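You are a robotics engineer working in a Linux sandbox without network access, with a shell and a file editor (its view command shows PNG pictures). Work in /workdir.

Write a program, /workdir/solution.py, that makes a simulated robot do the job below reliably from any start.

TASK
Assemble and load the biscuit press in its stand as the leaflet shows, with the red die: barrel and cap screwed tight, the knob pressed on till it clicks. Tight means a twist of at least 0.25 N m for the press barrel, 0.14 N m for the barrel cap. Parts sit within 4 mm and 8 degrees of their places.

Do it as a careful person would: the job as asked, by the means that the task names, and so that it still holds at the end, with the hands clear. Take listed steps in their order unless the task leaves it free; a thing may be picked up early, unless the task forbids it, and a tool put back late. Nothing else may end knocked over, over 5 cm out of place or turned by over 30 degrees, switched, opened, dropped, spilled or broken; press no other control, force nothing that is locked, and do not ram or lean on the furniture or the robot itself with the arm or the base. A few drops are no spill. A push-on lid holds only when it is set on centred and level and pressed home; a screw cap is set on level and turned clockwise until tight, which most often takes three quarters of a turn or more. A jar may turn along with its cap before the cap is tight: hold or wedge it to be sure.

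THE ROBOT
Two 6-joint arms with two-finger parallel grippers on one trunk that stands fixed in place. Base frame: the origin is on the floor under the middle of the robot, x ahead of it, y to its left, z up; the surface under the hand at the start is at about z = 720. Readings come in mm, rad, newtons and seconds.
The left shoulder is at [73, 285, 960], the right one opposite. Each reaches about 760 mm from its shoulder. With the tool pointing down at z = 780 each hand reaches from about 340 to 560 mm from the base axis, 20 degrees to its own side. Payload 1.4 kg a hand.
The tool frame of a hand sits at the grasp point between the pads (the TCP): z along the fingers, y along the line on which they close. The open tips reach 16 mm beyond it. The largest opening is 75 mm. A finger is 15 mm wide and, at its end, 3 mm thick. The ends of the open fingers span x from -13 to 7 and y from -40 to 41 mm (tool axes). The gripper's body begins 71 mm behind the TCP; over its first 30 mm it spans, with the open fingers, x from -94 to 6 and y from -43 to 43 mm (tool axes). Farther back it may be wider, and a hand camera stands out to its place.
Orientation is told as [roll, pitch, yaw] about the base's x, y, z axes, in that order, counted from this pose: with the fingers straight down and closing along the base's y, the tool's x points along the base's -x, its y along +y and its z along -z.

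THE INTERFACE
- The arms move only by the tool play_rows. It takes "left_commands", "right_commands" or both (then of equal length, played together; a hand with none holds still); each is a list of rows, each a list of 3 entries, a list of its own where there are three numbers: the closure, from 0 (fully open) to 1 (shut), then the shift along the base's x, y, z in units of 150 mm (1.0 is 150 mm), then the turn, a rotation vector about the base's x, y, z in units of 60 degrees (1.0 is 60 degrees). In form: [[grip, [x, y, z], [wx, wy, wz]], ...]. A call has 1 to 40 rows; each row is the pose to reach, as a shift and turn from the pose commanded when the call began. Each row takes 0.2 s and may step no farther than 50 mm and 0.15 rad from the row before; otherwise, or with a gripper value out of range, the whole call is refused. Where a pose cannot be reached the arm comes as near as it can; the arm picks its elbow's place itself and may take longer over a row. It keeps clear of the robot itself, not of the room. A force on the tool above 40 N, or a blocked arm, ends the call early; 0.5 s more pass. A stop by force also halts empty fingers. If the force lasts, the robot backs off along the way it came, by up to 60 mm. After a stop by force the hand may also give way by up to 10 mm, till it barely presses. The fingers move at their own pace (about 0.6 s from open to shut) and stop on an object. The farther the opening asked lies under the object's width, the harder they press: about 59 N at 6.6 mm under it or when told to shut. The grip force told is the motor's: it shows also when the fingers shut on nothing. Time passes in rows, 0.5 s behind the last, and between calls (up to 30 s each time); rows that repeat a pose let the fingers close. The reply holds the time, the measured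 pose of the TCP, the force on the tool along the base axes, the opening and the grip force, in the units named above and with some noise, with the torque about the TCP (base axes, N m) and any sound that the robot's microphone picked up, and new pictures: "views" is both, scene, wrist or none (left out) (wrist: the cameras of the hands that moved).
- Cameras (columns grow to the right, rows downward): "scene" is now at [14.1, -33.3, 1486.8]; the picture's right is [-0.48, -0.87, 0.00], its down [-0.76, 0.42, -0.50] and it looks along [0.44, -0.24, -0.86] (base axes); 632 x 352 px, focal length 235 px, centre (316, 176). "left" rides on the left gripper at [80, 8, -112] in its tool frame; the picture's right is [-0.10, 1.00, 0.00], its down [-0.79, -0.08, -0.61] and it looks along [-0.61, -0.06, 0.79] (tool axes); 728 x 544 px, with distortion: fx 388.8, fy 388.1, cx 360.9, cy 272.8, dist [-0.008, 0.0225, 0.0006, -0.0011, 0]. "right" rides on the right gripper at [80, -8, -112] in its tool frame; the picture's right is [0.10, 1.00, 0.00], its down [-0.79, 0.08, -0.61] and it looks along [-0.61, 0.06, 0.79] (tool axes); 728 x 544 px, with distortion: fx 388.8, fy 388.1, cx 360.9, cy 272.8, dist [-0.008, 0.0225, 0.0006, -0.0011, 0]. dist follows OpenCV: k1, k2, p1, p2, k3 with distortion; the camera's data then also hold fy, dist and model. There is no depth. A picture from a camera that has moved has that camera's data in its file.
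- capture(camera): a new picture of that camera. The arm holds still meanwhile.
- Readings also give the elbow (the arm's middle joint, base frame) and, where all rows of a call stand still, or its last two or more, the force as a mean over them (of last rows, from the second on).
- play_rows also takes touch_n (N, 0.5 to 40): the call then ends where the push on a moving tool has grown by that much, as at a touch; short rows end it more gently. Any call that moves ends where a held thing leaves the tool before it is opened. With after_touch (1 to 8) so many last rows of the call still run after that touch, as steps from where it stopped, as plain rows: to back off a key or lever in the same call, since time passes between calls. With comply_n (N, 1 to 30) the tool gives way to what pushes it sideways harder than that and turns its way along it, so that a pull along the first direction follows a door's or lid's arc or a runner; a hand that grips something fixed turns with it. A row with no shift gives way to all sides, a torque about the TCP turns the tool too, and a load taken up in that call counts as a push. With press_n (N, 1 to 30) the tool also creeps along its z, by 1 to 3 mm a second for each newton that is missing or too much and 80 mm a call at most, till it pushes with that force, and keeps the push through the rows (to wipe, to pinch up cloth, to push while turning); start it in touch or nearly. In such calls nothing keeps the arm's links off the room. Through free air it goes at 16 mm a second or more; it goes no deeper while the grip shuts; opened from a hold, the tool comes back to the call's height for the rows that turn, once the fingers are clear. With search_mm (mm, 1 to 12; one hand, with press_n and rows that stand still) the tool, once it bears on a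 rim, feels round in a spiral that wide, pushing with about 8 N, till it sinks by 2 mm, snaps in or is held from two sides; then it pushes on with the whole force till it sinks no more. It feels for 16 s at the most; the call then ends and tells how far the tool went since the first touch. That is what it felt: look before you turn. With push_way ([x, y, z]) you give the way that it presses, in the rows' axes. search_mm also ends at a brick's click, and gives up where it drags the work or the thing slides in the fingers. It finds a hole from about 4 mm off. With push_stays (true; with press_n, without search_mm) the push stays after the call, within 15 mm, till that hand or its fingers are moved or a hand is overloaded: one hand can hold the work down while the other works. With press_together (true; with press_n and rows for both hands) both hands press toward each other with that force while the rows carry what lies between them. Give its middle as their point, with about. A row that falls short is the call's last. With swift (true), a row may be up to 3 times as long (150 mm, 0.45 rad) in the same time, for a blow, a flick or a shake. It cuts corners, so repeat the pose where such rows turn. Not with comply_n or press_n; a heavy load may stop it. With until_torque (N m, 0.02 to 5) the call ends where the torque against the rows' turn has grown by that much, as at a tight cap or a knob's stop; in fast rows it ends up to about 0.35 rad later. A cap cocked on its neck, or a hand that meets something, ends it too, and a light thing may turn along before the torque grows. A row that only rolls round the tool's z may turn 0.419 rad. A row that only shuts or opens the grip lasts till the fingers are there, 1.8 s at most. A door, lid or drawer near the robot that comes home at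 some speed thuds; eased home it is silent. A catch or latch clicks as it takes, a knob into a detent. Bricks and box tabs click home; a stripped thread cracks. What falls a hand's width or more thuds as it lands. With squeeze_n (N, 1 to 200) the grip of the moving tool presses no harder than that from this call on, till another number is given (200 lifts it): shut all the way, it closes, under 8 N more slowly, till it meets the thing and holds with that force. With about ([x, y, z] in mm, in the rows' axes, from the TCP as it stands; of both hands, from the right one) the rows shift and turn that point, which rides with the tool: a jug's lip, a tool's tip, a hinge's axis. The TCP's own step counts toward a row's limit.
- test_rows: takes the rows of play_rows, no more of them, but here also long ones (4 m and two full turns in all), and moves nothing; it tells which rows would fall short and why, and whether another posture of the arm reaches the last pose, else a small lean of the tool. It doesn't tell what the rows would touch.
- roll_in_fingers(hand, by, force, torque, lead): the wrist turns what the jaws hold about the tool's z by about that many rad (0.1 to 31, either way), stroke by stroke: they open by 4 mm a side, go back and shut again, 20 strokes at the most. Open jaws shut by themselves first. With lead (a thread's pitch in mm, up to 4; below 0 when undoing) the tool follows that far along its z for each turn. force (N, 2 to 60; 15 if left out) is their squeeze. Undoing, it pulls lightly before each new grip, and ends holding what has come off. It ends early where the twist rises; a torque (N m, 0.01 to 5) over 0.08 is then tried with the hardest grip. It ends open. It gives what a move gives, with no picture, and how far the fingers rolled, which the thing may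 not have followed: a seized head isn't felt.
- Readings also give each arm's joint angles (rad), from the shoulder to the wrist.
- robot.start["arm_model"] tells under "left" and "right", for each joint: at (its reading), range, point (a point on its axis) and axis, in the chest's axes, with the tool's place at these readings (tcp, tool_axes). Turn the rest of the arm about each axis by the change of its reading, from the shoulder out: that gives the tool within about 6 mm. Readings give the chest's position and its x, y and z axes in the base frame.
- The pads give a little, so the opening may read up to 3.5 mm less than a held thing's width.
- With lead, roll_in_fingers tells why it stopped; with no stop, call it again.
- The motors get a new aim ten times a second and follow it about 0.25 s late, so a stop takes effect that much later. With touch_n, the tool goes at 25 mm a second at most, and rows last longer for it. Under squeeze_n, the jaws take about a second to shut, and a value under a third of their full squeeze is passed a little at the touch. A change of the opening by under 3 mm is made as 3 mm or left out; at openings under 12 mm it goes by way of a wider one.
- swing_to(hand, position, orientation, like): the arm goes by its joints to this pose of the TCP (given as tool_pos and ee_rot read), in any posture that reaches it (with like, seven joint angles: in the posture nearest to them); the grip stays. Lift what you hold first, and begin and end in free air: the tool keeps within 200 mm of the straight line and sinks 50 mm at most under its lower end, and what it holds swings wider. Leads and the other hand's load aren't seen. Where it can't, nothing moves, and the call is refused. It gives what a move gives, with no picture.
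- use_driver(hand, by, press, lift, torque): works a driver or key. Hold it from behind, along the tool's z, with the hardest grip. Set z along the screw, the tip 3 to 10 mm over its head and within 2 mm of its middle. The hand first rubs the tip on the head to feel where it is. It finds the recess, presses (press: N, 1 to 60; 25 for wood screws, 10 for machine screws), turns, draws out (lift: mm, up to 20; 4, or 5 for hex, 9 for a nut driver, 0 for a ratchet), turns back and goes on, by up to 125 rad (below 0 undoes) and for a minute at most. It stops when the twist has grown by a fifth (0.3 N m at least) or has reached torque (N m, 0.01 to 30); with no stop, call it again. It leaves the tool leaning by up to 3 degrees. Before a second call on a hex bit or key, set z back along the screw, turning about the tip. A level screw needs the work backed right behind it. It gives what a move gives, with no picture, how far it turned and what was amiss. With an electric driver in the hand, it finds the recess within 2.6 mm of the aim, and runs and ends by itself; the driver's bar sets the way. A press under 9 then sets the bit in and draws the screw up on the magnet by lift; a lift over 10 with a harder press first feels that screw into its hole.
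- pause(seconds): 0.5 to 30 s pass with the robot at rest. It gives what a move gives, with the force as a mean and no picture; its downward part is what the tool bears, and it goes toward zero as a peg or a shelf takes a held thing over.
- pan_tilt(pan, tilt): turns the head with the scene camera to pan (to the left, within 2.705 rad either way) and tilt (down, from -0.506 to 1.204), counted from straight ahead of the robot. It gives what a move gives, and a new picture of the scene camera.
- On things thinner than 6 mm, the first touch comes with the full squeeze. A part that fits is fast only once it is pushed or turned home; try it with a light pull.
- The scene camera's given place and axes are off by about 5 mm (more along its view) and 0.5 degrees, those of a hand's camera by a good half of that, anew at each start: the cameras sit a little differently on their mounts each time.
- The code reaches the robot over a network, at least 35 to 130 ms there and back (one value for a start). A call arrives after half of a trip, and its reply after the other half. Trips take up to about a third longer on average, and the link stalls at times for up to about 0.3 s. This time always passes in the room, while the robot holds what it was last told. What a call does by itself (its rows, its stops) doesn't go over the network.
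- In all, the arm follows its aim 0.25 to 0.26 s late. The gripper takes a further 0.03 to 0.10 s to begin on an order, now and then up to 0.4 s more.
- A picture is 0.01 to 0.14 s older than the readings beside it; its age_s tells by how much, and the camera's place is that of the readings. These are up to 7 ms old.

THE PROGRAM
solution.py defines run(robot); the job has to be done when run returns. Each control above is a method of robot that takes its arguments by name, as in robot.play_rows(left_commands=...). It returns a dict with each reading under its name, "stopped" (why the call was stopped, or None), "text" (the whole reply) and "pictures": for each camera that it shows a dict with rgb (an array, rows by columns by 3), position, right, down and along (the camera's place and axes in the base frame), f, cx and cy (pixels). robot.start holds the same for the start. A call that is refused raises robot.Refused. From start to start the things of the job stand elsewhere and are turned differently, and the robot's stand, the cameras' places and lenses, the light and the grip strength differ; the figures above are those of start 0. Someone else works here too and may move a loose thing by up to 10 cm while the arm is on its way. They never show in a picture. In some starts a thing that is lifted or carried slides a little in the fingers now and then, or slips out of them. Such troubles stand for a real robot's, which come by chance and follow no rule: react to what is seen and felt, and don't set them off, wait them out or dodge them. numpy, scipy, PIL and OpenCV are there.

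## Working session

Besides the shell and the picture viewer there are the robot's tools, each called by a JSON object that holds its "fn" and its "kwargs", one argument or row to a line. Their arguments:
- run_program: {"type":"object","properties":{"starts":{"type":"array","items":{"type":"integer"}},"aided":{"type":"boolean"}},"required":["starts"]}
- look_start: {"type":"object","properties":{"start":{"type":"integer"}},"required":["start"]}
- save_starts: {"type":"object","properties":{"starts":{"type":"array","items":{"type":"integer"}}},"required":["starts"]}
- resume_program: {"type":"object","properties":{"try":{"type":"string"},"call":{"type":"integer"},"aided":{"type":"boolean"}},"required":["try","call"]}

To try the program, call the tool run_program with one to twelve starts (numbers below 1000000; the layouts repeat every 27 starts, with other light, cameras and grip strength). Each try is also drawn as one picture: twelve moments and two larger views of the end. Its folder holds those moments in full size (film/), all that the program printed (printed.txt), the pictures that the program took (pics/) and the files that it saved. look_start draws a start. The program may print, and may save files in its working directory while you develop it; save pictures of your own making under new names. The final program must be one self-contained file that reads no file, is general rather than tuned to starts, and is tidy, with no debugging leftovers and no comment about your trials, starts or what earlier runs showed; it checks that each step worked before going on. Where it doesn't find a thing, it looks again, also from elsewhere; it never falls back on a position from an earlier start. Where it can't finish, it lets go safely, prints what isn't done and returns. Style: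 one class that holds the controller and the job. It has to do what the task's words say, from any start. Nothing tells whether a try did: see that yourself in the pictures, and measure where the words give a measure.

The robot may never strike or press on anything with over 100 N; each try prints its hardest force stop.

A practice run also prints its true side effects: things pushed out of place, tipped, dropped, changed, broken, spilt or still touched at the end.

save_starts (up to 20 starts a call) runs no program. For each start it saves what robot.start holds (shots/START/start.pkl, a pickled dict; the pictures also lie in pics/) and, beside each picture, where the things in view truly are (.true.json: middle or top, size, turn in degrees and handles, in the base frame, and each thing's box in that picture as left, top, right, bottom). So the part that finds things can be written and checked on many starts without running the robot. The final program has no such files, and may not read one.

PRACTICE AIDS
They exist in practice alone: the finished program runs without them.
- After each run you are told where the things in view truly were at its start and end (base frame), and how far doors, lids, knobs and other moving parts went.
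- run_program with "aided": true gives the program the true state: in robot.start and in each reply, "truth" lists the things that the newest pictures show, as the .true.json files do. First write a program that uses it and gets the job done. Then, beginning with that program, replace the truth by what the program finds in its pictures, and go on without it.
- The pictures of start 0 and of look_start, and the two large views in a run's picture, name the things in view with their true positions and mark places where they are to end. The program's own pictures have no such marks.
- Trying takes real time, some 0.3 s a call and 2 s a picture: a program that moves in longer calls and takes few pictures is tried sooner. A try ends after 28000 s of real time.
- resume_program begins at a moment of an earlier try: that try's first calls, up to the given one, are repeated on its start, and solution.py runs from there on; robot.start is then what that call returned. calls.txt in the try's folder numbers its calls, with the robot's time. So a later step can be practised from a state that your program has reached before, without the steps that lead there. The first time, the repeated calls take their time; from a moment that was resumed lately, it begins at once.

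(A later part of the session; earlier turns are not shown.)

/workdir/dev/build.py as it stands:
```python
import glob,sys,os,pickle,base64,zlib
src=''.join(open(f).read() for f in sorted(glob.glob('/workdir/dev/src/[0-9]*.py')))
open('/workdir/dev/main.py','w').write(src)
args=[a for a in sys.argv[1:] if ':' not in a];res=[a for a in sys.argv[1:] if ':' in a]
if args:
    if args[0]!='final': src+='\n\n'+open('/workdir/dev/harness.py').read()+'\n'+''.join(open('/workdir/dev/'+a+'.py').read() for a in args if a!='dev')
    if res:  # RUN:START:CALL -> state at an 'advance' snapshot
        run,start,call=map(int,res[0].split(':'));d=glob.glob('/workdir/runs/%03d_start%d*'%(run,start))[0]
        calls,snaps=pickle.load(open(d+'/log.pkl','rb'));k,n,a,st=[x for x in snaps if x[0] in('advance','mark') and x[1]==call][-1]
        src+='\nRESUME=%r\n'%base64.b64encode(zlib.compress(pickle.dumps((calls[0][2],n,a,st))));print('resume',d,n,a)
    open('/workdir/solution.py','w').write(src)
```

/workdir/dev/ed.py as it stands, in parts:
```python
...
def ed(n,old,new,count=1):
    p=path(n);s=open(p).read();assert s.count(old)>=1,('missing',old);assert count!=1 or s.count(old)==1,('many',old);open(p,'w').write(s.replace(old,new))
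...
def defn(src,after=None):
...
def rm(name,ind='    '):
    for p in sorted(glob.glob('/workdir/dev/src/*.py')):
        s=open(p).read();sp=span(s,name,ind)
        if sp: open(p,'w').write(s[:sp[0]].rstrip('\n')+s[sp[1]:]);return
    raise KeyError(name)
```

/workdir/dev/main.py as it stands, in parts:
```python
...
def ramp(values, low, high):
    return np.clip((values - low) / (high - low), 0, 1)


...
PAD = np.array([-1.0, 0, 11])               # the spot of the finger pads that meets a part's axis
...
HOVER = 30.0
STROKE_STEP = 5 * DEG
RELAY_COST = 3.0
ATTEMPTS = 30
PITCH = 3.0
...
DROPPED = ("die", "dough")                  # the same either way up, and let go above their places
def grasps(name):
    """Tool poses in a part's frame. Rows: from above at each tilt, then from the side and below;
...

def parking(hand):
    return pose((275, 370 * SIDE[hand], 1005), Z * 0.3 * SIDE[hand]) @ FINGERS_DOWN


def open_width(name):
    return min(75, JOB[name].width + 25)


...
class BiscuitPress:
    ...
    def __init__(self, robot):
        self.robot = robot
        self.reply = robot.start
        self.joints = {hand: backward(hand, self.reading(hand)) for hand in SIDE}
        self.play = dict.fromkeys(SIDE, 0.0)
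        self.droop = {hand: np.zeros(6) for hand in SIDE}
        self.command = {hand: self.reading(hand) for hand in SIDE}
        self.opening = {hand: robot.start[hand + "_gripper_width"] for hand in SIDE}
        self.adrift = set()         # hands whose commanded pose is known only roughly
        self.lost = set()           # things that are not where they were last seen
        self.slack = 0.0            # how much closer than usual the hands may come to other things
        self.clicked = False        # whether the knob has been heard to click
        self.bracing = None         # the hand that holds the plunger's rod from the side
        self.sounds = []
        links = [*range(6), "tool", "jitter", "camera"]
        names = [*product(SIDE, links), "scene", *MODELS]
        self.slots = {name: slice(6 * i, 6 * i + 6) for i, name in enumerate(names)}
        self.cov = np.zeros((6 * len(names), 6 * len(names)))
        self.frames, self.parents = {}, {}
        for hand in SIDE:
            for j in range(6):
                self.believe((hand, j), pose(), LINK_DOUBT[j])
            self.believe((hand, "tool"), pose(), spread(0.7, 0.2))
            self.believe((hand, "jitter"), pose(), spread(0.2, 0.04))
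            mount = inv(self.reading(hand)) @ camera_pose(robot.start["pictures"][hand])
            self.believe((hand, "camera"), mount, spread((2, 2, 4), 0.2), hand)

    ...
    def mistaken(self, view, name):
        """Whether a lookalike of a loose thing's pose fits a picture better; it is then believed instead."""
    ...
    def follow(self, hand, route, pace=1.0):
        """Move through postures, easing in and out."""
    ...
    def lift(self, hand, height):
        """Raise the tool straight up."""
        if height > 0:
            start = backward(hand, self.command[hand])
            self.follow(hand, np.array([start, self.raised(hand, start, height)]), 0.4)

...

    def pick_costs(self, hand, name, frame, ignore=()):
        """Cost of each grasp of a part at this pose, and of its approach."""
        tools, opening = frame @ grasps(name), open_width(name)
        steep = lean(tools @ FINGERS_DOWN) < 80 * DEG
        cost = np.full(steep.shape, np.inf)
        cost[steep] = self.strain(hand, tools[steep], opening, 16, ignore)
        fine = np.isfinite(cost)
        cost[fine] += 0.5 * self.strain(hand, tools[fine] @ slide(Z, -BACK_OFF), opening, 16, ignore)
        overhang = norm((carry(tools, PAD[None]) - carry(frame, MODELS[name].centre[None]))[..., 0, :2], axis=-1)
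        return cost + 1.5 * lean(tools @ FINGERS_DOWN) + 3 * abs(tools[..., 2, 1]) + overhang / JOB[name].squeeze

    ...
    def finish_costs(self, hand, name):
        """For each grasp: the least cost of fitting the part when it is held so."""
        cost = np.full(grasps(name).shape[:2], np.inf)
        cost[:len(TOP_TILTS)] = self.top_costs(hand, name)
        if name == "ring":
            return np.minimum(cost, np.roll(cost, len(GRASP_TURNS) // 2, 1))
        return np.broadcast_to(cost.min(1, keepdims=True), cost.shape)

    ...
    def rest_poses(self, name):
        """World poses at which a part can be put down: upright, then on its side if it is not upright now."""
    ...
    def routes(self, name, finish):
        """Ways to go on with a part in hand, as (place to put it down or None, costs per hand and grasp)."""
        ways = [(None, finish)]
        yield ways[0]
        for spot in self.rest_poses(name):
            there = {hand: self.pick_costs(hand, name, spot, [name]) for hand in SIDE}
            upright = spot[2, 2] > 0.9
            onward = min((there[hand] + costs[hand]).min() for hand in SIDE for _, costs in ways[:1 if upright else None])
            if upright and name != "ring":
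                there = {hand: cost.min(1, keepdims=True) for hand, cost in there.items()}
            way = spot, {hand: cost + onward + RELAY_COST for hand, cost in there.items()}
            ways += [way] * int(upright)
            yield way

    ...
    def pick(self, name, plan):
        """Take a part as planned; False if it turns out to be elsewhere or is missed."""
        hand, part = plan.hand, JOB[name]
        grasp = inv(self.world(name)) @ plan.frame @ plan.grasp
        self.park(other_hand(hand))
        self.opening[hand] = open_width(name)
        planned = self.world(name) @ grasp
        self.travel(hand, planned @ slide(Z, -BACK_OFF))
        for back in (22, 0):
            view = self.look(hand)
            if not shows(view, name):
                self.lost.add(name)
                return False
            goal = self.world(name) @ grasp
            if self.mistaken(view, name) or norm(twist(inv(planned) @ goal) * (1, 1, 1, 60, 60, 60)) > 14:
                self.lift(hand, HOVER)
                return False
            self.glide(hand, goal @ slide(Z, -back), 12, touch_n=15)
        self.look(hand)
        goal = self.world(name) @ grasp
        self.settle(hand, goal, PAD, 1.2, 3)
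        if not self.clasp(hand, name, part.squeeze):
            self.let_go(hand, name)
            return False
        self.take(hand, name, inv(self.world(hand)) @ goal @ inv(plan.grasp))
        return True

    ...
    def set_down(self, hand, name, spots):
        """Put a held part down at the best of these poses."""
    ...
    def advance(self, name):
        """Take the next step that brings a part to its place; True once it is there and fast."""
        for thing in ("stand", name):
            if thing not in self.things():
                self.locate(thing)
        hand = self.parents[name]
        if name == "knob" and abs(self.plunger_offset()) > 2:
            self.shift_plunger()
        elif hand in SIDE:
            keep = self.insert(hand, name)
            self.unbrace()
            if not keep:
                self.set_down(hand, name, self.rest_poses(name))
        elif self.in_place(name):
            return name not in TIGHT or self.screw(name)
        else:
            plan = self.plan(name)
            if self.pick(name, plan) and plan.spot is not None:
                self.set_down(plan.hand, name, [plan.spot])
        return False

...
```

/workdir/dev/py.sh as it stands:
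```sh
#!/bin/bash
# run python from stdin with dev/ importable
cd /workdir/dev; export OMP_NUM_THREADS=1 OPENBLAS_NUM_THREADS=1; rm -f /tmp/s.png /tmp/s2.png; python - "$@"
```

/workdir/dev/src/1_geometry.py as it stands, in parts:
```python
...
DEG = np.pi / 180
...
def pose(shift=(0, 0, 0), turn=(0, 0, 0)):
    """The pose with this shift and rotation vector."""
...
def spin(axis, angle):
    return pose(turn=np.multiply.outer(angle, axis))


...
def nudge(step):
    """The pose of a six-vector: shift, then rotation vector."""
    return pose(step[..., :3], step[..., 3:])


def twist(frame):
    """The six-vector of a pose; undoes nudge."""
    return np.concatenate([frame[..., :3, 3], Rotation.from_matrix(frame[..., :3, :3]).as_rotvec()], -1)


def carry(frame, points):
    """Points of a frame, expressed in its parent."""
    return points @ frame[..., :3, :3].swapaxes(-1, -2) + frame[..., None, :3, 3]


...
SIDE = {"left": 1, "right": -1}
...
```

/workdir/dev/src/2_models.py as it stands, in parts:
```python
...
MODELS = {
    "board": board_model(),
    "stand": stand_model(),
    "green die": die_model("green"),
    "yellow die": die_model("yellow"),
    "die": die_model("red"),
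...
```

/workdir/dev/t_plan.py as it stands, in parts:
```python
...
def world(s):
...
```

```bash
cd /workdir/dev; cat src/6_motion.py; cat t_far.py; cat pl.sh; cat t_plan.py
```

```text
    # ------------------------------------------------------------ moving

    def clearance(self, hand, joints, width, beside, ignore=()):
        """For each posture: the least gap between the hand, its load and its forearm, and anything else.

        beside gives the posture and the opening of the other hand.
        """
        _, frames, tools = self.true_arm(hand, joints)
        _, far_frames, far_tool = self.true_arm(other_hand(hand), beside[0])
        balls, load = hand_balls(width), self.held(hand)
        if load and load not in ignore:
            skin = carry(self.frames[load], MODELS[load].skin)
            balls = np.vstack([balls, np.c_[skin, np.zeros(len(skin))]])
        points = np.concatenate([carry(tools, balls[:, :3]), forearm(frames)], 1)
        radii = np.r_[balls[:, 3], np.full(points.shape[1] - len(balls), 40)]
        gaps = eased((points[..., 2] - radii).min(1) - TABLE_TOP, FLOOR_BONUS)
        gaps = np.minimum(gaps, norm(points[:, ::4, None] - forearm(far_frames), axis=-1).min((1, 2)) - 100)
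        solids = [(MODELS[name], self.world(name), FLOOR_BONUS if name == "board" else self.slack)
                  for name in self.things() if name not in ignore and self.parents[name] not in SIDE]
        solids.append((hand_model(round(beside[1])), far_tool, 0))
        if "board" in self.frames:
            solids.append((SURROUNDINGS, self.world("board"), FLOOR_BONUS + self.slack))
        for shape, frame, bonus in solids:
            near = norm(tools[:, :3, 3] - frame[:3, 3], axis=1) < shape.size + 330
            local = carry(inv(frame), points[near])
            gaps[near] = np.minimum(gaps[near], eased((distance(shape, local) - radii).min(1), bonus))
        near = points[..., 0].min(1) < 250
        read = carry(forward(hand, joints[near]), balls[:, :3])
        own = np.minimum(distance(TRUNK, read), distance(ARM_FOOT, read - shoulder(hand)))
        gaps[near] = np.minimum(gaps[near], (own - balls[:, 3]).min(1))
        return gaps

    def strain(self, hand, tools, width, wanted, ignore=(), beside=None):
        """Cost of tool poses: it grows near joint limits and obstacles, and is infinite beyond them."""
        beside = beside or (backward(other_hand(hand), parking(other_hand(hand))), 75)
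        flat = tools.reshape(-1, 4, 4)
        cost = np.full(len(flat), np.inf)
        tried = np.flatnonzero(joint_room(backward(hand, flat)) > -0.15)
        if len(tried):
            joints = self.aim(hand, flat[tried])
            room = joint_room(joints)
            gaps = self.clearance(hand, joints, width, beside, ignore)
            soft = ramp(room, 0.25, 0.03) + 2 * ramp(gaps, wanted, wanted / 4) + 14 * stretch(joints)
            cost[tried] = np.where((room > 0.03) & (gaps > wanted / 4), soft, np.inf)
        return cost.reshape(tools.shape[:-2])

    def send(self, hand, tools, **options):
        """Play commanded poses as rows. Falling short, or a stop that is no twist, raises InterruptedError."""
        closure = float(np.clip(1 - self.opening[hand] / 75, 0, 1))
        tools = in_steps(self.command[hand], tools)
        for first in range(0, len(tools), 40):
            start, chunk = self.command[hand], tools[first:first + 40]
            shifts = (chunk[:, :3, 3] - start[:3, 3]) / 150
            turns = twist(chunk @ inv(start))[:, 3:] / (60 * DEG)
            rows = [[closure, shift, turn] for shift, turn in zip(shifts.tolist(), turns.tolist())]
            reply = self.note(self.robot.play_rows(**{hand + "_commands": rows}, **options))
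            self.command[hand] = chunk[-1]
            trouble = reply["stopped"] or next((key for key in reply if "out of reach" in key), None)
            if trouble:
                self.command[hand] = self.reading(hand)
                self.adrift.add(hand)
                if "until_torque" not in options or "torque" not in trouble:
                    raise InterruptedError(trouble)
                break
        return reply

    def follow(self, hand, route, pace=1.0):
        """Move through postures, easing in and out."""
        dense = between(route, 30)
        steps = twist(inv(forward(hand, dense[:-1])) @ forward(hand, dense[1:]))
        lengths = np.maximum(norm(steps[:, :3], axis=1) / 42, norm(steps[:, 3:], axis=1) / 0.135) / pace
        clock = np.r_[0, np.cumsum(lengths)]
        phase = np.linspace(0, 1, int(1.5 * clock[-1]) + 3)[1:]
        times = clock[-1] * phase**2 * (3 - 2 * phase)
        self.send(hand, forward(hand, np.stack([np.interp(times, clock, column) for column in dense.T], -1)))

    def raised(self, hand, joints, lift):
        """A posture that holds the tool higher, leaning it outward as far as the reach requires."""
        tool = forward(hand, joints)
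        sideways = np.cross(spin(Z, joints[0])[:3, 0], Z)
        tools = pose(tool[:3, 3] + lift * Z) @ spin(sideways, np.arange(0, 41, 5) * DEG) @ pose(-tool[:3, 3]) @ tool
        options = backward(hand, tools)
        fine = joint_room(options) > min(0.02, joint_room(joints) - 0.001)
        return options[fine.argmax()] if fine.any() else joints

    def lift(self, hand, height):
        """Raise the tool straight up."""
        if height > 0:
            start = backward(hand, self.command[hand])
            self.follow(hand, np.array([start, self.raised(hand, start, height)]), 0.4)

    def travel(self, hand, goal):
        """Go to a tool pose by the lowest route that stays clear of everything."""
        self.frames[hand, "jitter"] = pose()
        start, end = backward(hand, self.command[hand]), self.aim(hand, goal)
        rise = forward(hand, end)[2, 3] - self.command[hand][2, 3]
        width = max(self.reply[hand + "_gripper_width"], self.opening[hand])
        beside = self.joints[other_hand(hand)], self.reply[other_hand(hand) + "_gripper_width"]
        routes = []
        for lift, level in product((0, 15, 35, 60, 100, 150, 210), (0, 1)):
            route = np.array([start, self.raised(hand, start, lift + level * max(rise, 0)),
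                              self.raised(hand, end, lift + level * max(-rise, 0)), end])
            path = between(route, 6, 30, 6)
            gaps, spots = self.clearance(hand, path, width, beside), forward(hand, path)[:, :3, 3]
            allowed = [gaps[i] - 2 + 0.15 * norm(spots - spots[i], axis=1) for i in (0, -1)]
            routes.append(((np.minimum(np.minimum(*allowed), 25) - gaps).max(), route))
            if routes[-1][0] <= 0:
                break
        self.follow(hand, min(routes, key=lambda pair: pair[0])[1], 0.7 if self.held(hand) else 1.0)
        if hand in self.adrift:
            self.pin(hand)

    def pin(self, hand):
        """In free air, give the hand's pose outright, so that the commanded pose is known exactly."""
        tool = self.command[hand]
        angles = Rotation.from_matrix((tool @ FINGERS_DOWN)[:3, :3]).as_euler("xyz")
        try:
            self.note(self.robot.swing_to(hand=hand, position=tool[:3, 3].tolist(), orientation=angles.tolist(),
                                          like=self.reply[hand + "_joint angles"]))
            self.adrift.discard(hand)
        except self.robot.Refused:
            pass

    def steer(self, hand, tools, **options):
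        """Move the real tool from the first of these poses through the rest, leading each joint by its friction."""
        joints = self.aim(hand, tools)
        lead = JOINT_FRICTION * np.clip(np.diff(joints, axis=0) / (0.12 * DEG), -1, 1)
        return self.send(hand, forward(hand, joints[1:] + lead + self.droop[hand]), **options)

    def glide(self, hand, goal, step=8.0, **options):
        """Move the tool straight to a pose."""
        start = self.world(hand)
        move = twist(inv(start) @ goal)
        count = int(max(norm(move[:3]) / step, norm(move[3:]) / 0.08)) + 1
        self.steer(hand, start @ nudge(np.outer(np.arange(count + 1) / count, move)), **options)

    def settle(self, hand, goal, point, tolerance, tries=4):
        """Bring a point of the tool to rest where the goal pose has it, shaking off the joints' friction."""
        joints = self.aim(hand, goal)
        for _ in range(tries):
            self.send(hand, forward(hand, joints + self.droop[hand] + np.outer(SHAKE_FADE, SHAKE)))
            self.play[hand] *= 0.5
            self.droop[hand] = np.clip(self.droop[hand] + 0.6 * (joints - self.joints[hand]), -1.3 * DEG, 1.3 * DEG)
            miss = (carry(self.world(hand), point[None]) - carry(goal, point[None]))[0]
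            if norm(miss * (1, 1, 0.4)) < tolerance:
                return

    def bear(self, hand, goal=None, force=0.0, torque=0.0):
        """Push straight down (N) and twist clockwise (N m) at the pads, at a pose or wherever they are."""
        joints = self.joints[hand] if goal is None else self.aim(hand, goal)
        torques = jacobian(hand, joints, carry(forward(hand, joints), PAD[None])[0]) @ np.r_[-force * Z, -torque * Z]
        give = JOINT_GIVE if goal is None else JOINT_GIVE + JOINT_FLEX
        route = [backward(hand, self.command[hand]), joints + self.droop[hand] + torques * give]
        return self.send(hand, forward(hand, between(route, 4)[[1, 2, 3, 4, 4, 4]]))

    def grip(self, hand, opening, **options):
        self.opening[hand] = opening
        return self.send(hand, self.command[hand][None], **options)[hand + "_gripper_width"]

    def park(self, hand):
        if norm((self.world(hand) - parking(hand))[:3, 3]) > 40:
            self.travel(hand, parking(hand))

from t_plan import *
for s,n in ((17,'dough'),(22,'knob'),(10,'dough')):
    b=world(s);b.slack=4
    for m in list(JOB)[:list(JOB).index(n)]: b.believe(m,inv(b.world('stand'))@b.seat(m,JOB[m].seat),spread(1,1),'stand')
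    frames=[b.world(n)]+[b.world(n)@pose(2*MODELS[n].centre,np.pi*X)]*(n in DROPPED)
    for sc in ((3,3,8,4,8),(4,5,15,4,15),(4,5,25,4,25)):
      rng=np.random.default_rng(0);N=150000;G=grasps(n).reshape(-1,4,4);idx=rng.integers(len(G),size=N)
      d=rng.uniform(-1,1,(N,6))*(sc[0],0,sc[1],sc[2]*DEG,sc[3]*DEG,sc[4]*DEG)
      H=G[idx]@pose(PAD)@nudge(d)@pose(-PAD);t=time.time();res=[]
      for h in SIDE:
        for f in frames:
            f=f@spin(Z,np.arctan2(f[2,1],f[2,0]));T=f@H;ok=np.flatnonzero(joint_room(backward(h,T))>0.02)
            if not len(ok): continue
            c=b.strain(h,T[ok],open_width(n),16);k=c.argmin();i=ok[k]
            if np.isfinite(c[k]):
                J=b.aim(h,T[i:i+1]);g=b.clearance(h,J,open_width(n),(backward(other_hand(h),parking(other_hand(h))),75))
                res.append('%s c%.1f n%d tilt%.0f elbow%.2f gap%.1f roll%.0f d%s'%(h[0],c[k],np.isfinite(c).sum(),lean(T[i]@FINGERS_DOWN)/DEG,J[0,2],g[0],np.arcsin(T[i,2,1])/DEG,(d[i]/[1,1,1,DEG,DEG,DEG]).round(0)))
      print(s,sc,'%.0fs'%(time.time()-t),' | '.join(res))
#!/bin/bash
export OMP_NUM_THREADS=1 OPENBLAS_NUM_THREADS=1; cd /workdir/dev; cp /tmp/p.txt /tmp/p_old.txt 2>/dev/null
(python t_plan.py 'range(0,27,2)' > /tmp/p1.txt & python t_plan.py 'range(1,27,2)' > /tmp/p2.txt; wait); sort -n /tmp/p1.txt /tmp/p2.txt > /tmp/p.txt
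from rl import *
def world(s):
    st=pickle.load(open(f'/workdir/shots/{s}/start.pkl','rb'));b=BiscuitPress(Record(start=st));T=truth(s)
    B=T['white prep board'];Bp=pose([*B['centre'][:2],730],Z*B['yaw']*DEG);b.believe('board',Bp,spread(1,1))
    for n in list(MODELS)[1:]:
        if TN[n] not in T: continue
        t=T[TN[n]];c=carry(inv(Bp),np.array([t['centre']]))[0];R=spin(Z,(t['yaw']-B['yaw'])*DEG)
        if t['tilt']>60: R=R@spin(Y,-t['tilt']*DEG)
        elif t['tilt']:
            o=np.array([np.sign(c[0]),0,0]) if abs(c[0])>355 and abs(c[1])<138 else np.array([0,np.sign(c[1]),0]);R=spin(np.cross(Z,o),t['tilt']*DEG)@R
        f=pose(c)@R@pose(-MODELS[n].centre)
        if not t['tilt']: f[2,3]=0
        b.believe(n,f,spread(1,1),'board')
    for h in SIDE: b.joints[h]=backward(h,pose((275,370*SIDE[h],1005),Z*0.3*SIDE[h])@FINGERS_DOWN)
    return b
if __name__=='__main__':
  for s in eval(sys.argv[1]):
    b=world(s);out=[];t=time.time()
    for n in JOB:
        o=n[:2]+':'
        if n=='knob': b.frames['plunger']=slide(Z,16.5)@b.frames['plunger']
        for k in range(4):
            try: p=b.plan(n)
            except RuntimeError: o+=' NONE';break
            o+=' %s%.0f/%.1f'%(p.hand[0],(lambda g:np.arctan2(-g[2,0],-g[2,2])/DEG)(p.grasp),p.cost)
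            if b.slack: o+='s%d'%b.slack
            if p.spot is None: break
            o+='>%s'%('U' if p.spot[2,2]>.9 else 'L');b.frames[n]=inv(b.world('board'))@p.spot
        b.slack=0;b.believe(n,inv(b.world('stand'))@b.seat(n,JOB[n].seat),spread(1,1),'stand')
        if n in TIGHT: h,st=b.plan_stroke(n);o+=' [%s%.0f:%d]'%(h[0],lean(st[0]@FINGERS_DOWN)/DEG,5*len(st)-5)
        out.append(o);b.believe(n,inv(b.world('stand'))@b.seat(n,JOB[n].seat),spread(1,1),'stand')
    print(s,'%.0fs'%(time.time()-t),' | '.join(out),flush=True)
```

```bash
cd /workdir/dev; cat ed.py; ./py.sh <<'E'
from ed import *
ed(7,'''    def pick_costs(self, hand, name, frame, ignore=()):
        """Cost of each grasp of a part at this pose, and of its approach."""
        tools, opening = frame @ grasps(name), open_width(name)
''','''    def pick_costs(self, hand, name, frame, holds, ignore=()):
        """Cost of each of these grasps of a part at this pose, and of its approach."""
        tools, opening = frame @ holds, open_width(name)
''')
ed(7,"self.pick_costs(hand, name, spot, [name])","self.pick_costs(hand, name, spot, grasps(name), [name])")
ed(7,'''        """Ways to go on with a part in hand, as (place to put it down or None, costs per hand and grasp)."""
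        ways = [(None, finish)]''','''        """Ways to go on with a part in hand, as (places to put it down, costs per hand and grasp)."""
        ways = [([], finish)]''')
ed(7,"way = spot, {hand","way = [spot], {hand")
rm('plan')
defn('''    def usual_plans(self, name, frames):
        """Plans with the usual grasps of a part at one of these poses, until no better one can follow."""
        finish = {hand: self.finish_costs(hand, name) for hand in SIDE}
        picks = [(hand, frame, self.pick_costs(hand, name, frame, grasps(name))) for hand in SIDE for frame in frames]
        floor = min(cost.min() for *_, cost in picks) + min(cost.min() for cost in finish.values()) + RELAY_COST
        for spots, onward in self.routes(name, finish):
            plans = [cheapest(hand, frame, grasps(name), cost + onward[hand], spots) for hand, frame, cost in picks]
            yield from plans
            if min(plan.cost for plan in plans) <= floor:
                return

    def makeshift_plans(self, name, frames):
        """Plans that fetch a part nearer with a grasp that is a little off the usual ones."""
        offsets, usual = self.random.uniform(-1, 1, (150000, 6)), grasps(name).reshape(-1, 4, 4)
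        holds = self.random.choice(usual, len(offsets)) @ pose(PAD) @ nudge(offsets * LEEWAY) @ pose(-PAD)
        for hand, frame in product(SIDE, frames):
            cost = self.pick_costs(hand, name, frame, holds) + (offsets**2).sum(1) + 2 * RELAY_COST
            yield cheapest(hand, frame, holds, cost, self.rest_poses(name))

    def plan(self, name):
        """Choose the hand and the grasp, and where to put the part down if no grasp serves at once."""
        frames = [self.world(name)] + [self.world(name) @ pose(2 * MODELS[name].centre, np.pi * X)] * (name in DROPPED)
        if name != "ring":
            frames = [frame @ spin(Z, np.arctan2(frame[2, 1], frame[2, 0])) for frame in frames]
        for self.slack in (0.0, 4.0):
            best = min(self.usual_plans(name, frames), key=lambda plan: plan.cost)
            if np.isfinite(best.cost):
                break
        if best.cost > AWKWARD:
            best = min(best, *self.makeshift_plans(name, frames), key=lambda plan: plan.cost)
        if not np.isfinite(best.cost):
            raise RuntimeError(f"the {name} is out of reach")
        return best
''',after='routes')
ed(8,'''            if self.pick(name, plan) and plan.spot is not None:
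                self.set_down(plan.hand, name, [plan.spot])''','''            if self.pick(name, plan) and plan.spots:
                self.set_down(plan.hand, name, plan.spots)''')
ed(4,'''RELAY_COST = 3.0
''','''RELAY_COST = 3.0          # for putting a part down on its way and taking it anew
AWKWARD = 14.0            # a plan that costs more is hardly feasible
LEEWAY = np.r_[4, 0, 5, np.array([15, 4, 15]) * DEG]        # how far off a makeshift grasp may be
''')
ed(4,'''def parking(hand):''','''def cheapest(hand, frame, holds, costs, spots):
    """The plan that takes a part at this pose with the cheapest of these grasps."""
    return Record(hand=hand, frame=frame, grasp=holds.reshape(-1, 4, 4)[costs.argmin()], cost=costs.min(), spots=spots)


def parking(hand):''')
ed(4,'''        self.sounds = []
''','''        self.sounds = []
        self.random = np.random.default_rng(0)
''')
E
grep -n "spot" harness.py t_plan.py rl.py; cat harness.py
```

```text
"ed(file, old, new) and defn(file, source of a def replacing the one of the same name)"
import re,glob
def path(n): return glob.glob('/workdir/dev/src/%s*.py'%n)[0]
def ed(n,old,new,count=1):
    p=path(n);s=open(p).read();assert s.count(old)>=1,('missing',old);assert count!=1 or s.count(old)==1,('many',old);open(p,'w').write(s.replace(old,new))
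def span(s,name,ind):
    m=re.search(r'^%sdef %s\('%(ind,name),s,re.M)
    if not m: return None
    e=re.search(r'\n\n+(?= {0,%d}\S)|\n*\Z'%len(ind),s[m.start():]);return m.start(),m.start()+e.start()
def defn(src,after=None):
    src=src.strip('\n');ind,name=re.match(r'( *)def (\w+)',src).groups()
    for p in sorted(glob.glob('/workdir/dev/src/*.py')):
        s=open(p).read();sp=span(s,name,ind)
        if sp: open(p,'w').write(s[:sp[0]]+src+s[sp[1]:]);return
    for p in sorted(glob.glob('/workdir/dev/src/*.py')):
        s=open(p).read();sp=after and span(s,after,ind)
        if sp: open(p,'w').write(s[:sp[1]]+('\n\n' if ind else '\n\n\n')+src+s[sp[1]:]);return
    raise KeyError(name)
def rm(name,ind='    '):
    for p in sorted(glob.glob('/workdir/dev/src/*.py')):
        s=open(p).read();sp=span(s,name,ind)
        if sp: open(p,'w').write(s[:sp[0]].rstrip('\n')+s[sp[1]:]);return
    raise KeyError(name)
harness.py:26:    if isinstance(a, Record): return 'R{' + ' '.join('%s=%s' % (k, brief(v)) for k, v in a.__dict__.items() if k in ('hand', 'cost', 'tilt', 'spot', 'support')) + '}'
t_plan.py:27:            if p.spot is None: break
t_plan.py:28:            o+='>%s'%('U' if p.spot[2,2]>.9 else 'L');b.frames[n]=inv(b.world('board'))@p.spot
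# ======================= dev harness =======================
import pickle, time, copy, traceback, os
np.set_printoptions(precision=2, suppress=True, linewidth=220)
LOGF = open('out.txt', 'w', buffering=1)
def log(*a): print(*a, file=LOGF)
class Tap:
    def __init__(s, r): s.r = r; s.start = r.start; s.Refused = r.Refused; s.calls = [('start', {}, r.start)]; s.n = 0
    def __getattr__(s, name):
        def f(**k):
            t = time.time(); r = getattr(s.r, name)(**k); s.n += 1; s.calls.append((name, k, r))
            o = {a: b for a, b in k.items() if not a.endswith('_commands') and a != 'views'}
            h = next((a[:-9] for a in k if a.endswith('_commands')), None)
            if h and (set(o) - {'touch_n'} or r.get('stopped')):
                extra = [l for l in r['text'].split('\n') if not l.startswith(('t:', 'left_', 'right_', 'chest', 'head pan', 'left joints', 'right joints', 'truth', 'views', 'picture'))]
                log('   #%d' % s.n, h, len(k[h + '_commands']), o, 'F', r[h + '_wrist_force'], 'M', r[h + '_moment'], 'w', r[h + '_gripper_width'], r[h + '_finger_force'], '|', ' '.join(extra)[:400])
            else:
                for l in r.get('text', '').split('\n'):
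                    if 'sound' in l or 'heard' in l: log('   #%d' % s.n, l[:200])
            return r
        return f
def state(b): return copy.deepcopy({k: v for k, v in b.__dict__.items() if k not in ('robot', 'reply')})
SNAPS = []
def brief(a):
    if isinstance(a, np.ndarray): return '%s<%.0f' % (a[:3, 3].round(1), lean(a) / DEG) if a.shape == (4, 4) else str(a.round(1)) if a.size < 7 else 'arr'
    if isinstance(a, (list, tuple)): return '(' + ','.join(brief(x) for x in a[:4]) + ')' if not (a and isinstance(a[0], Record)) else '%d views' % len(a)
    if isinstance(a, Record): return 'R{' + ' '.join('%s=%s' % (k, brief(v)) for k, v in a.__dict__.items() if k in ('hand', 'cost', 'tilt', 'spot', 'support')) + '}'
    return '%.2f' % a if isinstance(a, float) else str(a)
def trace(name, result=False):
    f = getattr(BiscuitPress, name, None)
    if f is None: return
    def g(b, *a, **k):
        if not result: log('#%d t%.0f %s' % (b.robot.n, b.reply['t'], name), *map(brief, a)); SNAPS.append((name, b.robot.n, a, state(b))) if name in CHECKPOINTS else None
        t = time.time(); r = f(b, *a, **k)
        if result: log('#%d t%.0f %s' % (b.robot.n, b.reply['t'], name), *map(brief, a), '->', brief(r), '%.1fs' % (time.time() - t))
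        return r
    setattr(BiscuitPress, name, g)
CHECKPOINTS = ('advance', 'survey')
_study = BiscuitPress.study
def study(b, hand, picture, fingers=False):
    pre = state(b); SNAPS.append(('study', b.robot.n, (hand, fingers), pre))
    v = _study(b, hand, picture, fingers); SNAPS.append(('studied', b.robot.n, (hand, v.eye), state(b)))
    log('   #%d look %s' % (b.robot.n, hand), ' '.join('%s%s:%.2f/%.0f' % ('' if x.good else '!', k.replace(' die', ''), x.support, x.surprise) for k, x in v.seen.items()))
    return v
BiscuitPress.study = study
for n_ in 'survey advance pick insert screw set_down recover locate withdraw check_seat shift_plunger'.split(): trace(n_)
for n_ in 'find plan enter tighten wind brace click_on'.split(): trace(n_, True)
def miss(b, name):
    e = (b.world(name) @ pose(MODELS[name].centre) - b.seat(name, MODELS[name].centre[2]))[:3, 3]
    return 'xy %s h %.1f lean %.1f' % (e[:2].round(1), b.height(name), lean(b.world(name)) / DEG)
_in_place = BiscuitPress.in_place
def in_place(b, name):
    r = _in_place(b, name)
    if b.parents[name] == 'stand': log('   in_place', name, r, miss(b, name), tru(b.reply, *b.watch))
    return r
BiscuitPress.in_place = in_place
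TN = {'stand': 'press stand', 'ring': 'winged nose ring', 'die': 'flower die', 'barrel': 'press barrel', 'dough': 'dough log', 'plunger': 'plunger', 'cap': 'barrel cap', 'knob': 'plunger knob'}
def tru(r, *names):
    T = {x['name']: x for x in r.get('truth', [])}
    return ' '.join('%s[%.0f %.0f %.0f y%.0f t%.0f]' % (n[:2], *T[TN[n]]['centre'], T[TN[n]]['yaw'], T[TN[n]]['tilt']) for n in names if TN[n] in T)
BiscuitPress.watch = ('stand',)
_advance = BiscuitPress.advance
def advance(b, name):
    BiscuitPress.watch = ('stand', name) + ('plunger',) * (name == 'knob'); return _advance(b, name)
BiscuitPress.advance = advance
_bear = BiscuitPress.bear
def bear(b, hand, goal=None, force=0.0, torque=0.0):
    w0 = b.world(hand); r = _bear(b, hand, goal, force, torque); w = b.world(hand); goal = w0 if goal is None else goal
    log('      #%d bear %.1f %.2f' % (b.robot.n, force, torque), 'F', r[hand + '_wrist_force'], 'M', r[hand + '_moment'], 'off', (w - goal)[:3, 3].round(1), (twist(w @ inv(goal))[3:] / DEG).round(1), 'z %.1f' % w[2, 3], 'dyaw %.2f' % (twist(w @ inv(w0))[5] / DEG), r.get('heard') or '', tru(r, *b.watch))
    return r
BiscuitPress.bear = bear
_send = BiscuitPress.send
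def send(b, hand, tools, **k):
    try: return _send(b, hand, tools, **k)
    except InterruptedError as e:
        log('   #%d STOP' % b.robot.n, e, '|', ' < '.join(f.name for f in traceback.extract_stack()[-2::-1] if f.name not in ('g', 'f', '<module>'))[:120]); raise
BiscuitPress.send = send
def finish(b):
    for n in b.things(): log('end', n, b.parents[n], brief(b.world(n) @ pose(MODELS[n].centre)), brief(b.frames[n]))
    calls = [(n, k, {**r, 'pictures': {c: {a: x for a, x in p.items() if a != 'rgb'} for c, p in (r.get('pictures') or {}).items()}}) for n, k, r in b.robot.calls]
    pickle.dump((calls, SNAPS), open('log.pkl', 'wb'))
def job(b, until=None):
    names = list(JOB)
    if not hasattr(b, 'first'): b.persist(b.survey)
    for name in names[names.index(getattr(b, 'first', 'ring')):names.index(until) if until else None]: b.persist(b.advance, name)
def body(b):
    if hasattr(b, 'first'): job(b); b.persist(b.withdraw)
    else: b.run()
def run(robot):
    tap = Tap(robot)
    if 'RESUME' in globals():
        import base64, zlib
        tap.start, tap.n, a, st = pickle.loads(zlib.decompress(base64.b64decode(RESUME)))
        b = BiscuitPress(tap); b.__dict__.update(st); b.reply = robot.start; b.first = a[0]
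        tap.calls = [('start', {}, tap.start)] + [('skip', {}, {})] * (tap.n - 1) + [('resume', {}, {**robot.start, 'pictures': {}})]
    else: b = BiscuitPress(tap)
    try: body(b)
    except Exception: log(traceback.format_exc()); print(traceback.format_exc()[-600:])
    finally: finish(b)
```

```bash
cd /workdir/dev; ./py.sh <<'E'
from ed import *
ed(7,'''        overhang = norm((carry(tools''','''        for tool in self.tried:
            cost[fine] += 1.5 * ramp(pose_gap(tools[fine], tool), 35, 5)
        overhang = norm((carry(tools''')
ed(8,'''            if self.mistaken(view, name) or norm(twist(inv(planned) @ goal) * (1, 1, 1, 60, 60, 60)) > 14:
                self.lift(hand, HOVER)
                return False
''','''            if self.mistaken(view, name) or pose_gap(planned, goal) > 14:
                self.lift(hand, HOVER)
                return False
            self.tried += [goal] * (back > 0)
''')
ed(4,'''        self.sounds = []
''','''        self.sounds = []
        self.tried = []             # tool poses at which parts have been gone for
''')
defn('''def pose_gap(first, second):
    """How far poses differ in mm, with a degree counting for about as much as a mm."""
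    return norm((first - second)[..., :3, :] * (42, 42, 42, 1), axis=(-2, -1))
''',after='lean')
E
sed -i "s/if p.spot is None: break/if not p.spots: break/; s/o+='>%s'%('U' if p.spot\[2,2\]>.9 else 'L');b.frames\[n\]=inv(b.world('board'))@p.spot/o+='>%s'%('M' if len(p.spots)>1 else 'U' if p.spots[0][2,2]>.9 else 'L');b.frames[n]=inv(b.world('board'))@p.spots[-1]/" t_plan.py; sed -i "s/'tilt', 'spot', /'tilt', 'spots', /" harness.py; python build.py dev; export OMP_NUM_THREADS=1 OPENBLAS_NUM_THREADS=1; (python t_plan.py '[17,10]' & python t_plan.py '[22,25]'; wait); sed -n 1,120p src/1_geometry.py
```

```text
17 24s ri: l8/2.3 | di: l15/2.0 | ba: l-60/3.9 [l15:195] | do: l-47/14.5s4>M r-45/7.4>U l23/2.0 | pl: r45/2.9 | ca: l23/2.5 [l23:165] | kn: r30/7.8>U l23/3.2
22 25s ri: l15/2.4 | di: l15/2.0 | ba: r75/8.0 [l15:195] | do: l23/2.2 | pl: r38/2.8 | ca: l45/4.1 [l23:155] | kn: r57/16.5s4>M r45/4.6
10 27s ri: l8/2.1 | di: l8/1.7 | ba: r-37/3.6 [l8:195] | do: r-91/9.6>M r-45/7.1>U r8/1.5 | pl: r8/0.9 | ca: l30/2.9 [r8:195] | kn: r15/2.5
25 114s ri: r15/3.0 | di: r45/3.5 | ba: l-37/7.3>U r23/1.9 [r23:160] | do: r30/2.4 | pl: r30/2.1 | ca: r30/2.9 [r30:140] | kn: r-7/6.4s4>M r8/6.5s4>M r8/6.4s4>M r7/6.3s4>M
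"""Assemble and load the biscuit press: ring, red die, barrel, dough, plunger, cap, knob.

Every picture is matched against edge models of the parts. One Kalman filter holds the poses
of the parts together with the errors of both arms and of the cameras, so the robot calibrates
itself while it works. Grasps and paths are planned against the filter's world. Lengths are in
mm, angles in rad; a pose is a 4 x 4 matrix, and most helpers also take stacks of poses.
"""
from functools import cache
from itertools import product
from types import SimpleNamespace as Record

import cv2
import numpy as np
from numpy.linalg import inv, norm, solve
from scipy.spatial import ConvexHull
from scipy.spatial.transform import Rotation

cv2.setNumThreads(1)

DEG = np.pi / 180
X, Y, Z = np.eye(3)


# ---------------------------------------------------------------- poses

def pose(shift=(0, 0, 0), turn=(0, 0, 0)):
    """The pose with this shift and rotation vector."""
    shift, turn = np.broadcast_arrays(np.asarray(shift, float), np.asarray(turn, float))
    out = np.zeros(shift.shape[:-1] + (4, 4))
    matrices = Rotation.from_rotvec(turn.reshape(-1, 3).copy()).as_matrix()
    out[..., :3, :3] = matrices.reshape(shift.shape + (3,))
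    out[..., :3, 3] = shift
    out[..., 3, 3] = 1
    return out


def spin(axis, angle):
    return pose(turn=np.multiply.outer(angle, axis))


def slide(axis, length):
    return pose(np.multiply.outer(length, axis))


def nudge(step):
    """The pose of a six-vector: shift, then rotation vector."""
    return pose(step[..., :3], step[..., 3:])


def twist(frame):
    """The six-vector of a pose; undoes nudge."""
    return np.concatenate([frame[..., :3, 3], Rotation.from_matrix(frame[..., :3, :3]).as_rotvec()], -1)


def carry(frame, points):
    """Points of a frame, expressed in its parent."""
    return points @ frame[..., :3, :3].swapaxes(-1, -2) + frame[..., None, :3, 3]


def adjoint(frame):
    """Matrix that expresses a small motion of a frame in its parent's coordinates."""
    out = np.zeros((6, 6))
    out[:3, :3] = out[3:, 3:] = frame[:3, :3]
    out[:3, 3:] = np.cross(frame[:3, 3], frame[:3, :3].T).T
    return out


def spread(shift, turn):
    """Covariance of a pose from standard deviations in mm and degrees."""
    return np.diag(np.r_[np.ones(3) * shift, np.ones(3) * turn * DEG] ** 2)


def lean(frame):
    """Angle between a frame's z axis and the vertical."""
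    return np.arccos(np.clip(frame[..., 2, 2], -1, 1))


def pose_gap(first, second):
    """How far poses differ in mm, with a degree counting for about as much as a mm."""
    return norm((first - second)[..., :3, :] * (42, 42, 42, 1), axis=(-2, -1))


def bearing(frame):
    """How far a frame is turned clockwise about the z axis, from -1 rad on."""
    return (np.arctan2(frame[0, 1], frame[0, 0]) + 1) % (2 * np.pi) - 1


def in_steps(start, tools):
    """The poses of a path, with more put in wherever a step would be too long for one row."""
    path = [start]
    for tool in tools:
        move = twist(inv(path[-1]) @ tool)
        count = int(max(norm(move[:3]) / 46, norm(move[3:]) / 0.145)) + 1
        path.extend(path[-1] @ nudge(np.outer(np.arange(1, count + 1) / count, move)))
    return np.array(path[1:])


# ---------------------------------------------------------------- arms

SIDE = {"left": 1, "right": -1}
FINGERS_DOWN = spin(Y, np.pi)
JOINT_OFFSETS = [(0, 0, 0), (20, 0, 0), (0, 0, 264), (245, 0, 60), (0, 0, -74), (0, 0, 0)]
JOINT_AXES = np.array([Z, Y, Y, Y, X, Z])
JOINT_ZEROS = np.array([0, 0, -np.pi / 2, -np.pi / 2, 0, 0])
JOINT_MIN = np.array([-2.0, -1.535, 0.35, -1.535, -1.535, -2.059])
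JOINT_MAX = np.array([2.0, 2.059, 3.054, 1.535, 1.535, 2.059])
JOINT_FLEX = np.array([0, 0.04, 0.02, 0.45, 1.0, 0]) * DEG     # per N m of load
JOINT_GIVE = 1 / np.array([80, 80, 80, 10, 10, 10])             # of the motors, per N m
JOINT_FRICTION = np.array([0.17, 0.42, 0.28, 0.33, 0.22, 0.19]) * DEG     # how far a joint trails its aim
SHOULDER_PLAY = 0.12 * DEG
TOOL = pose((-44, 0, -166.3)) @ FINGERS_DOWN
LINK_MASSES = [(1, (0, 0, 132), 1.5), (2, (122, 0, 30), 1.0), (3, (0, 0, -37), 0.8),
               (5, (0, 0, -41), 0.7), (5, (-124, 0, -55), 0.1)]    # joint, centre, kg


def shoulder(hand):
    return np.array([60, 300.0 * SIDE[hand], 960])


def joint_frames(hand, joints, errors=None):
```

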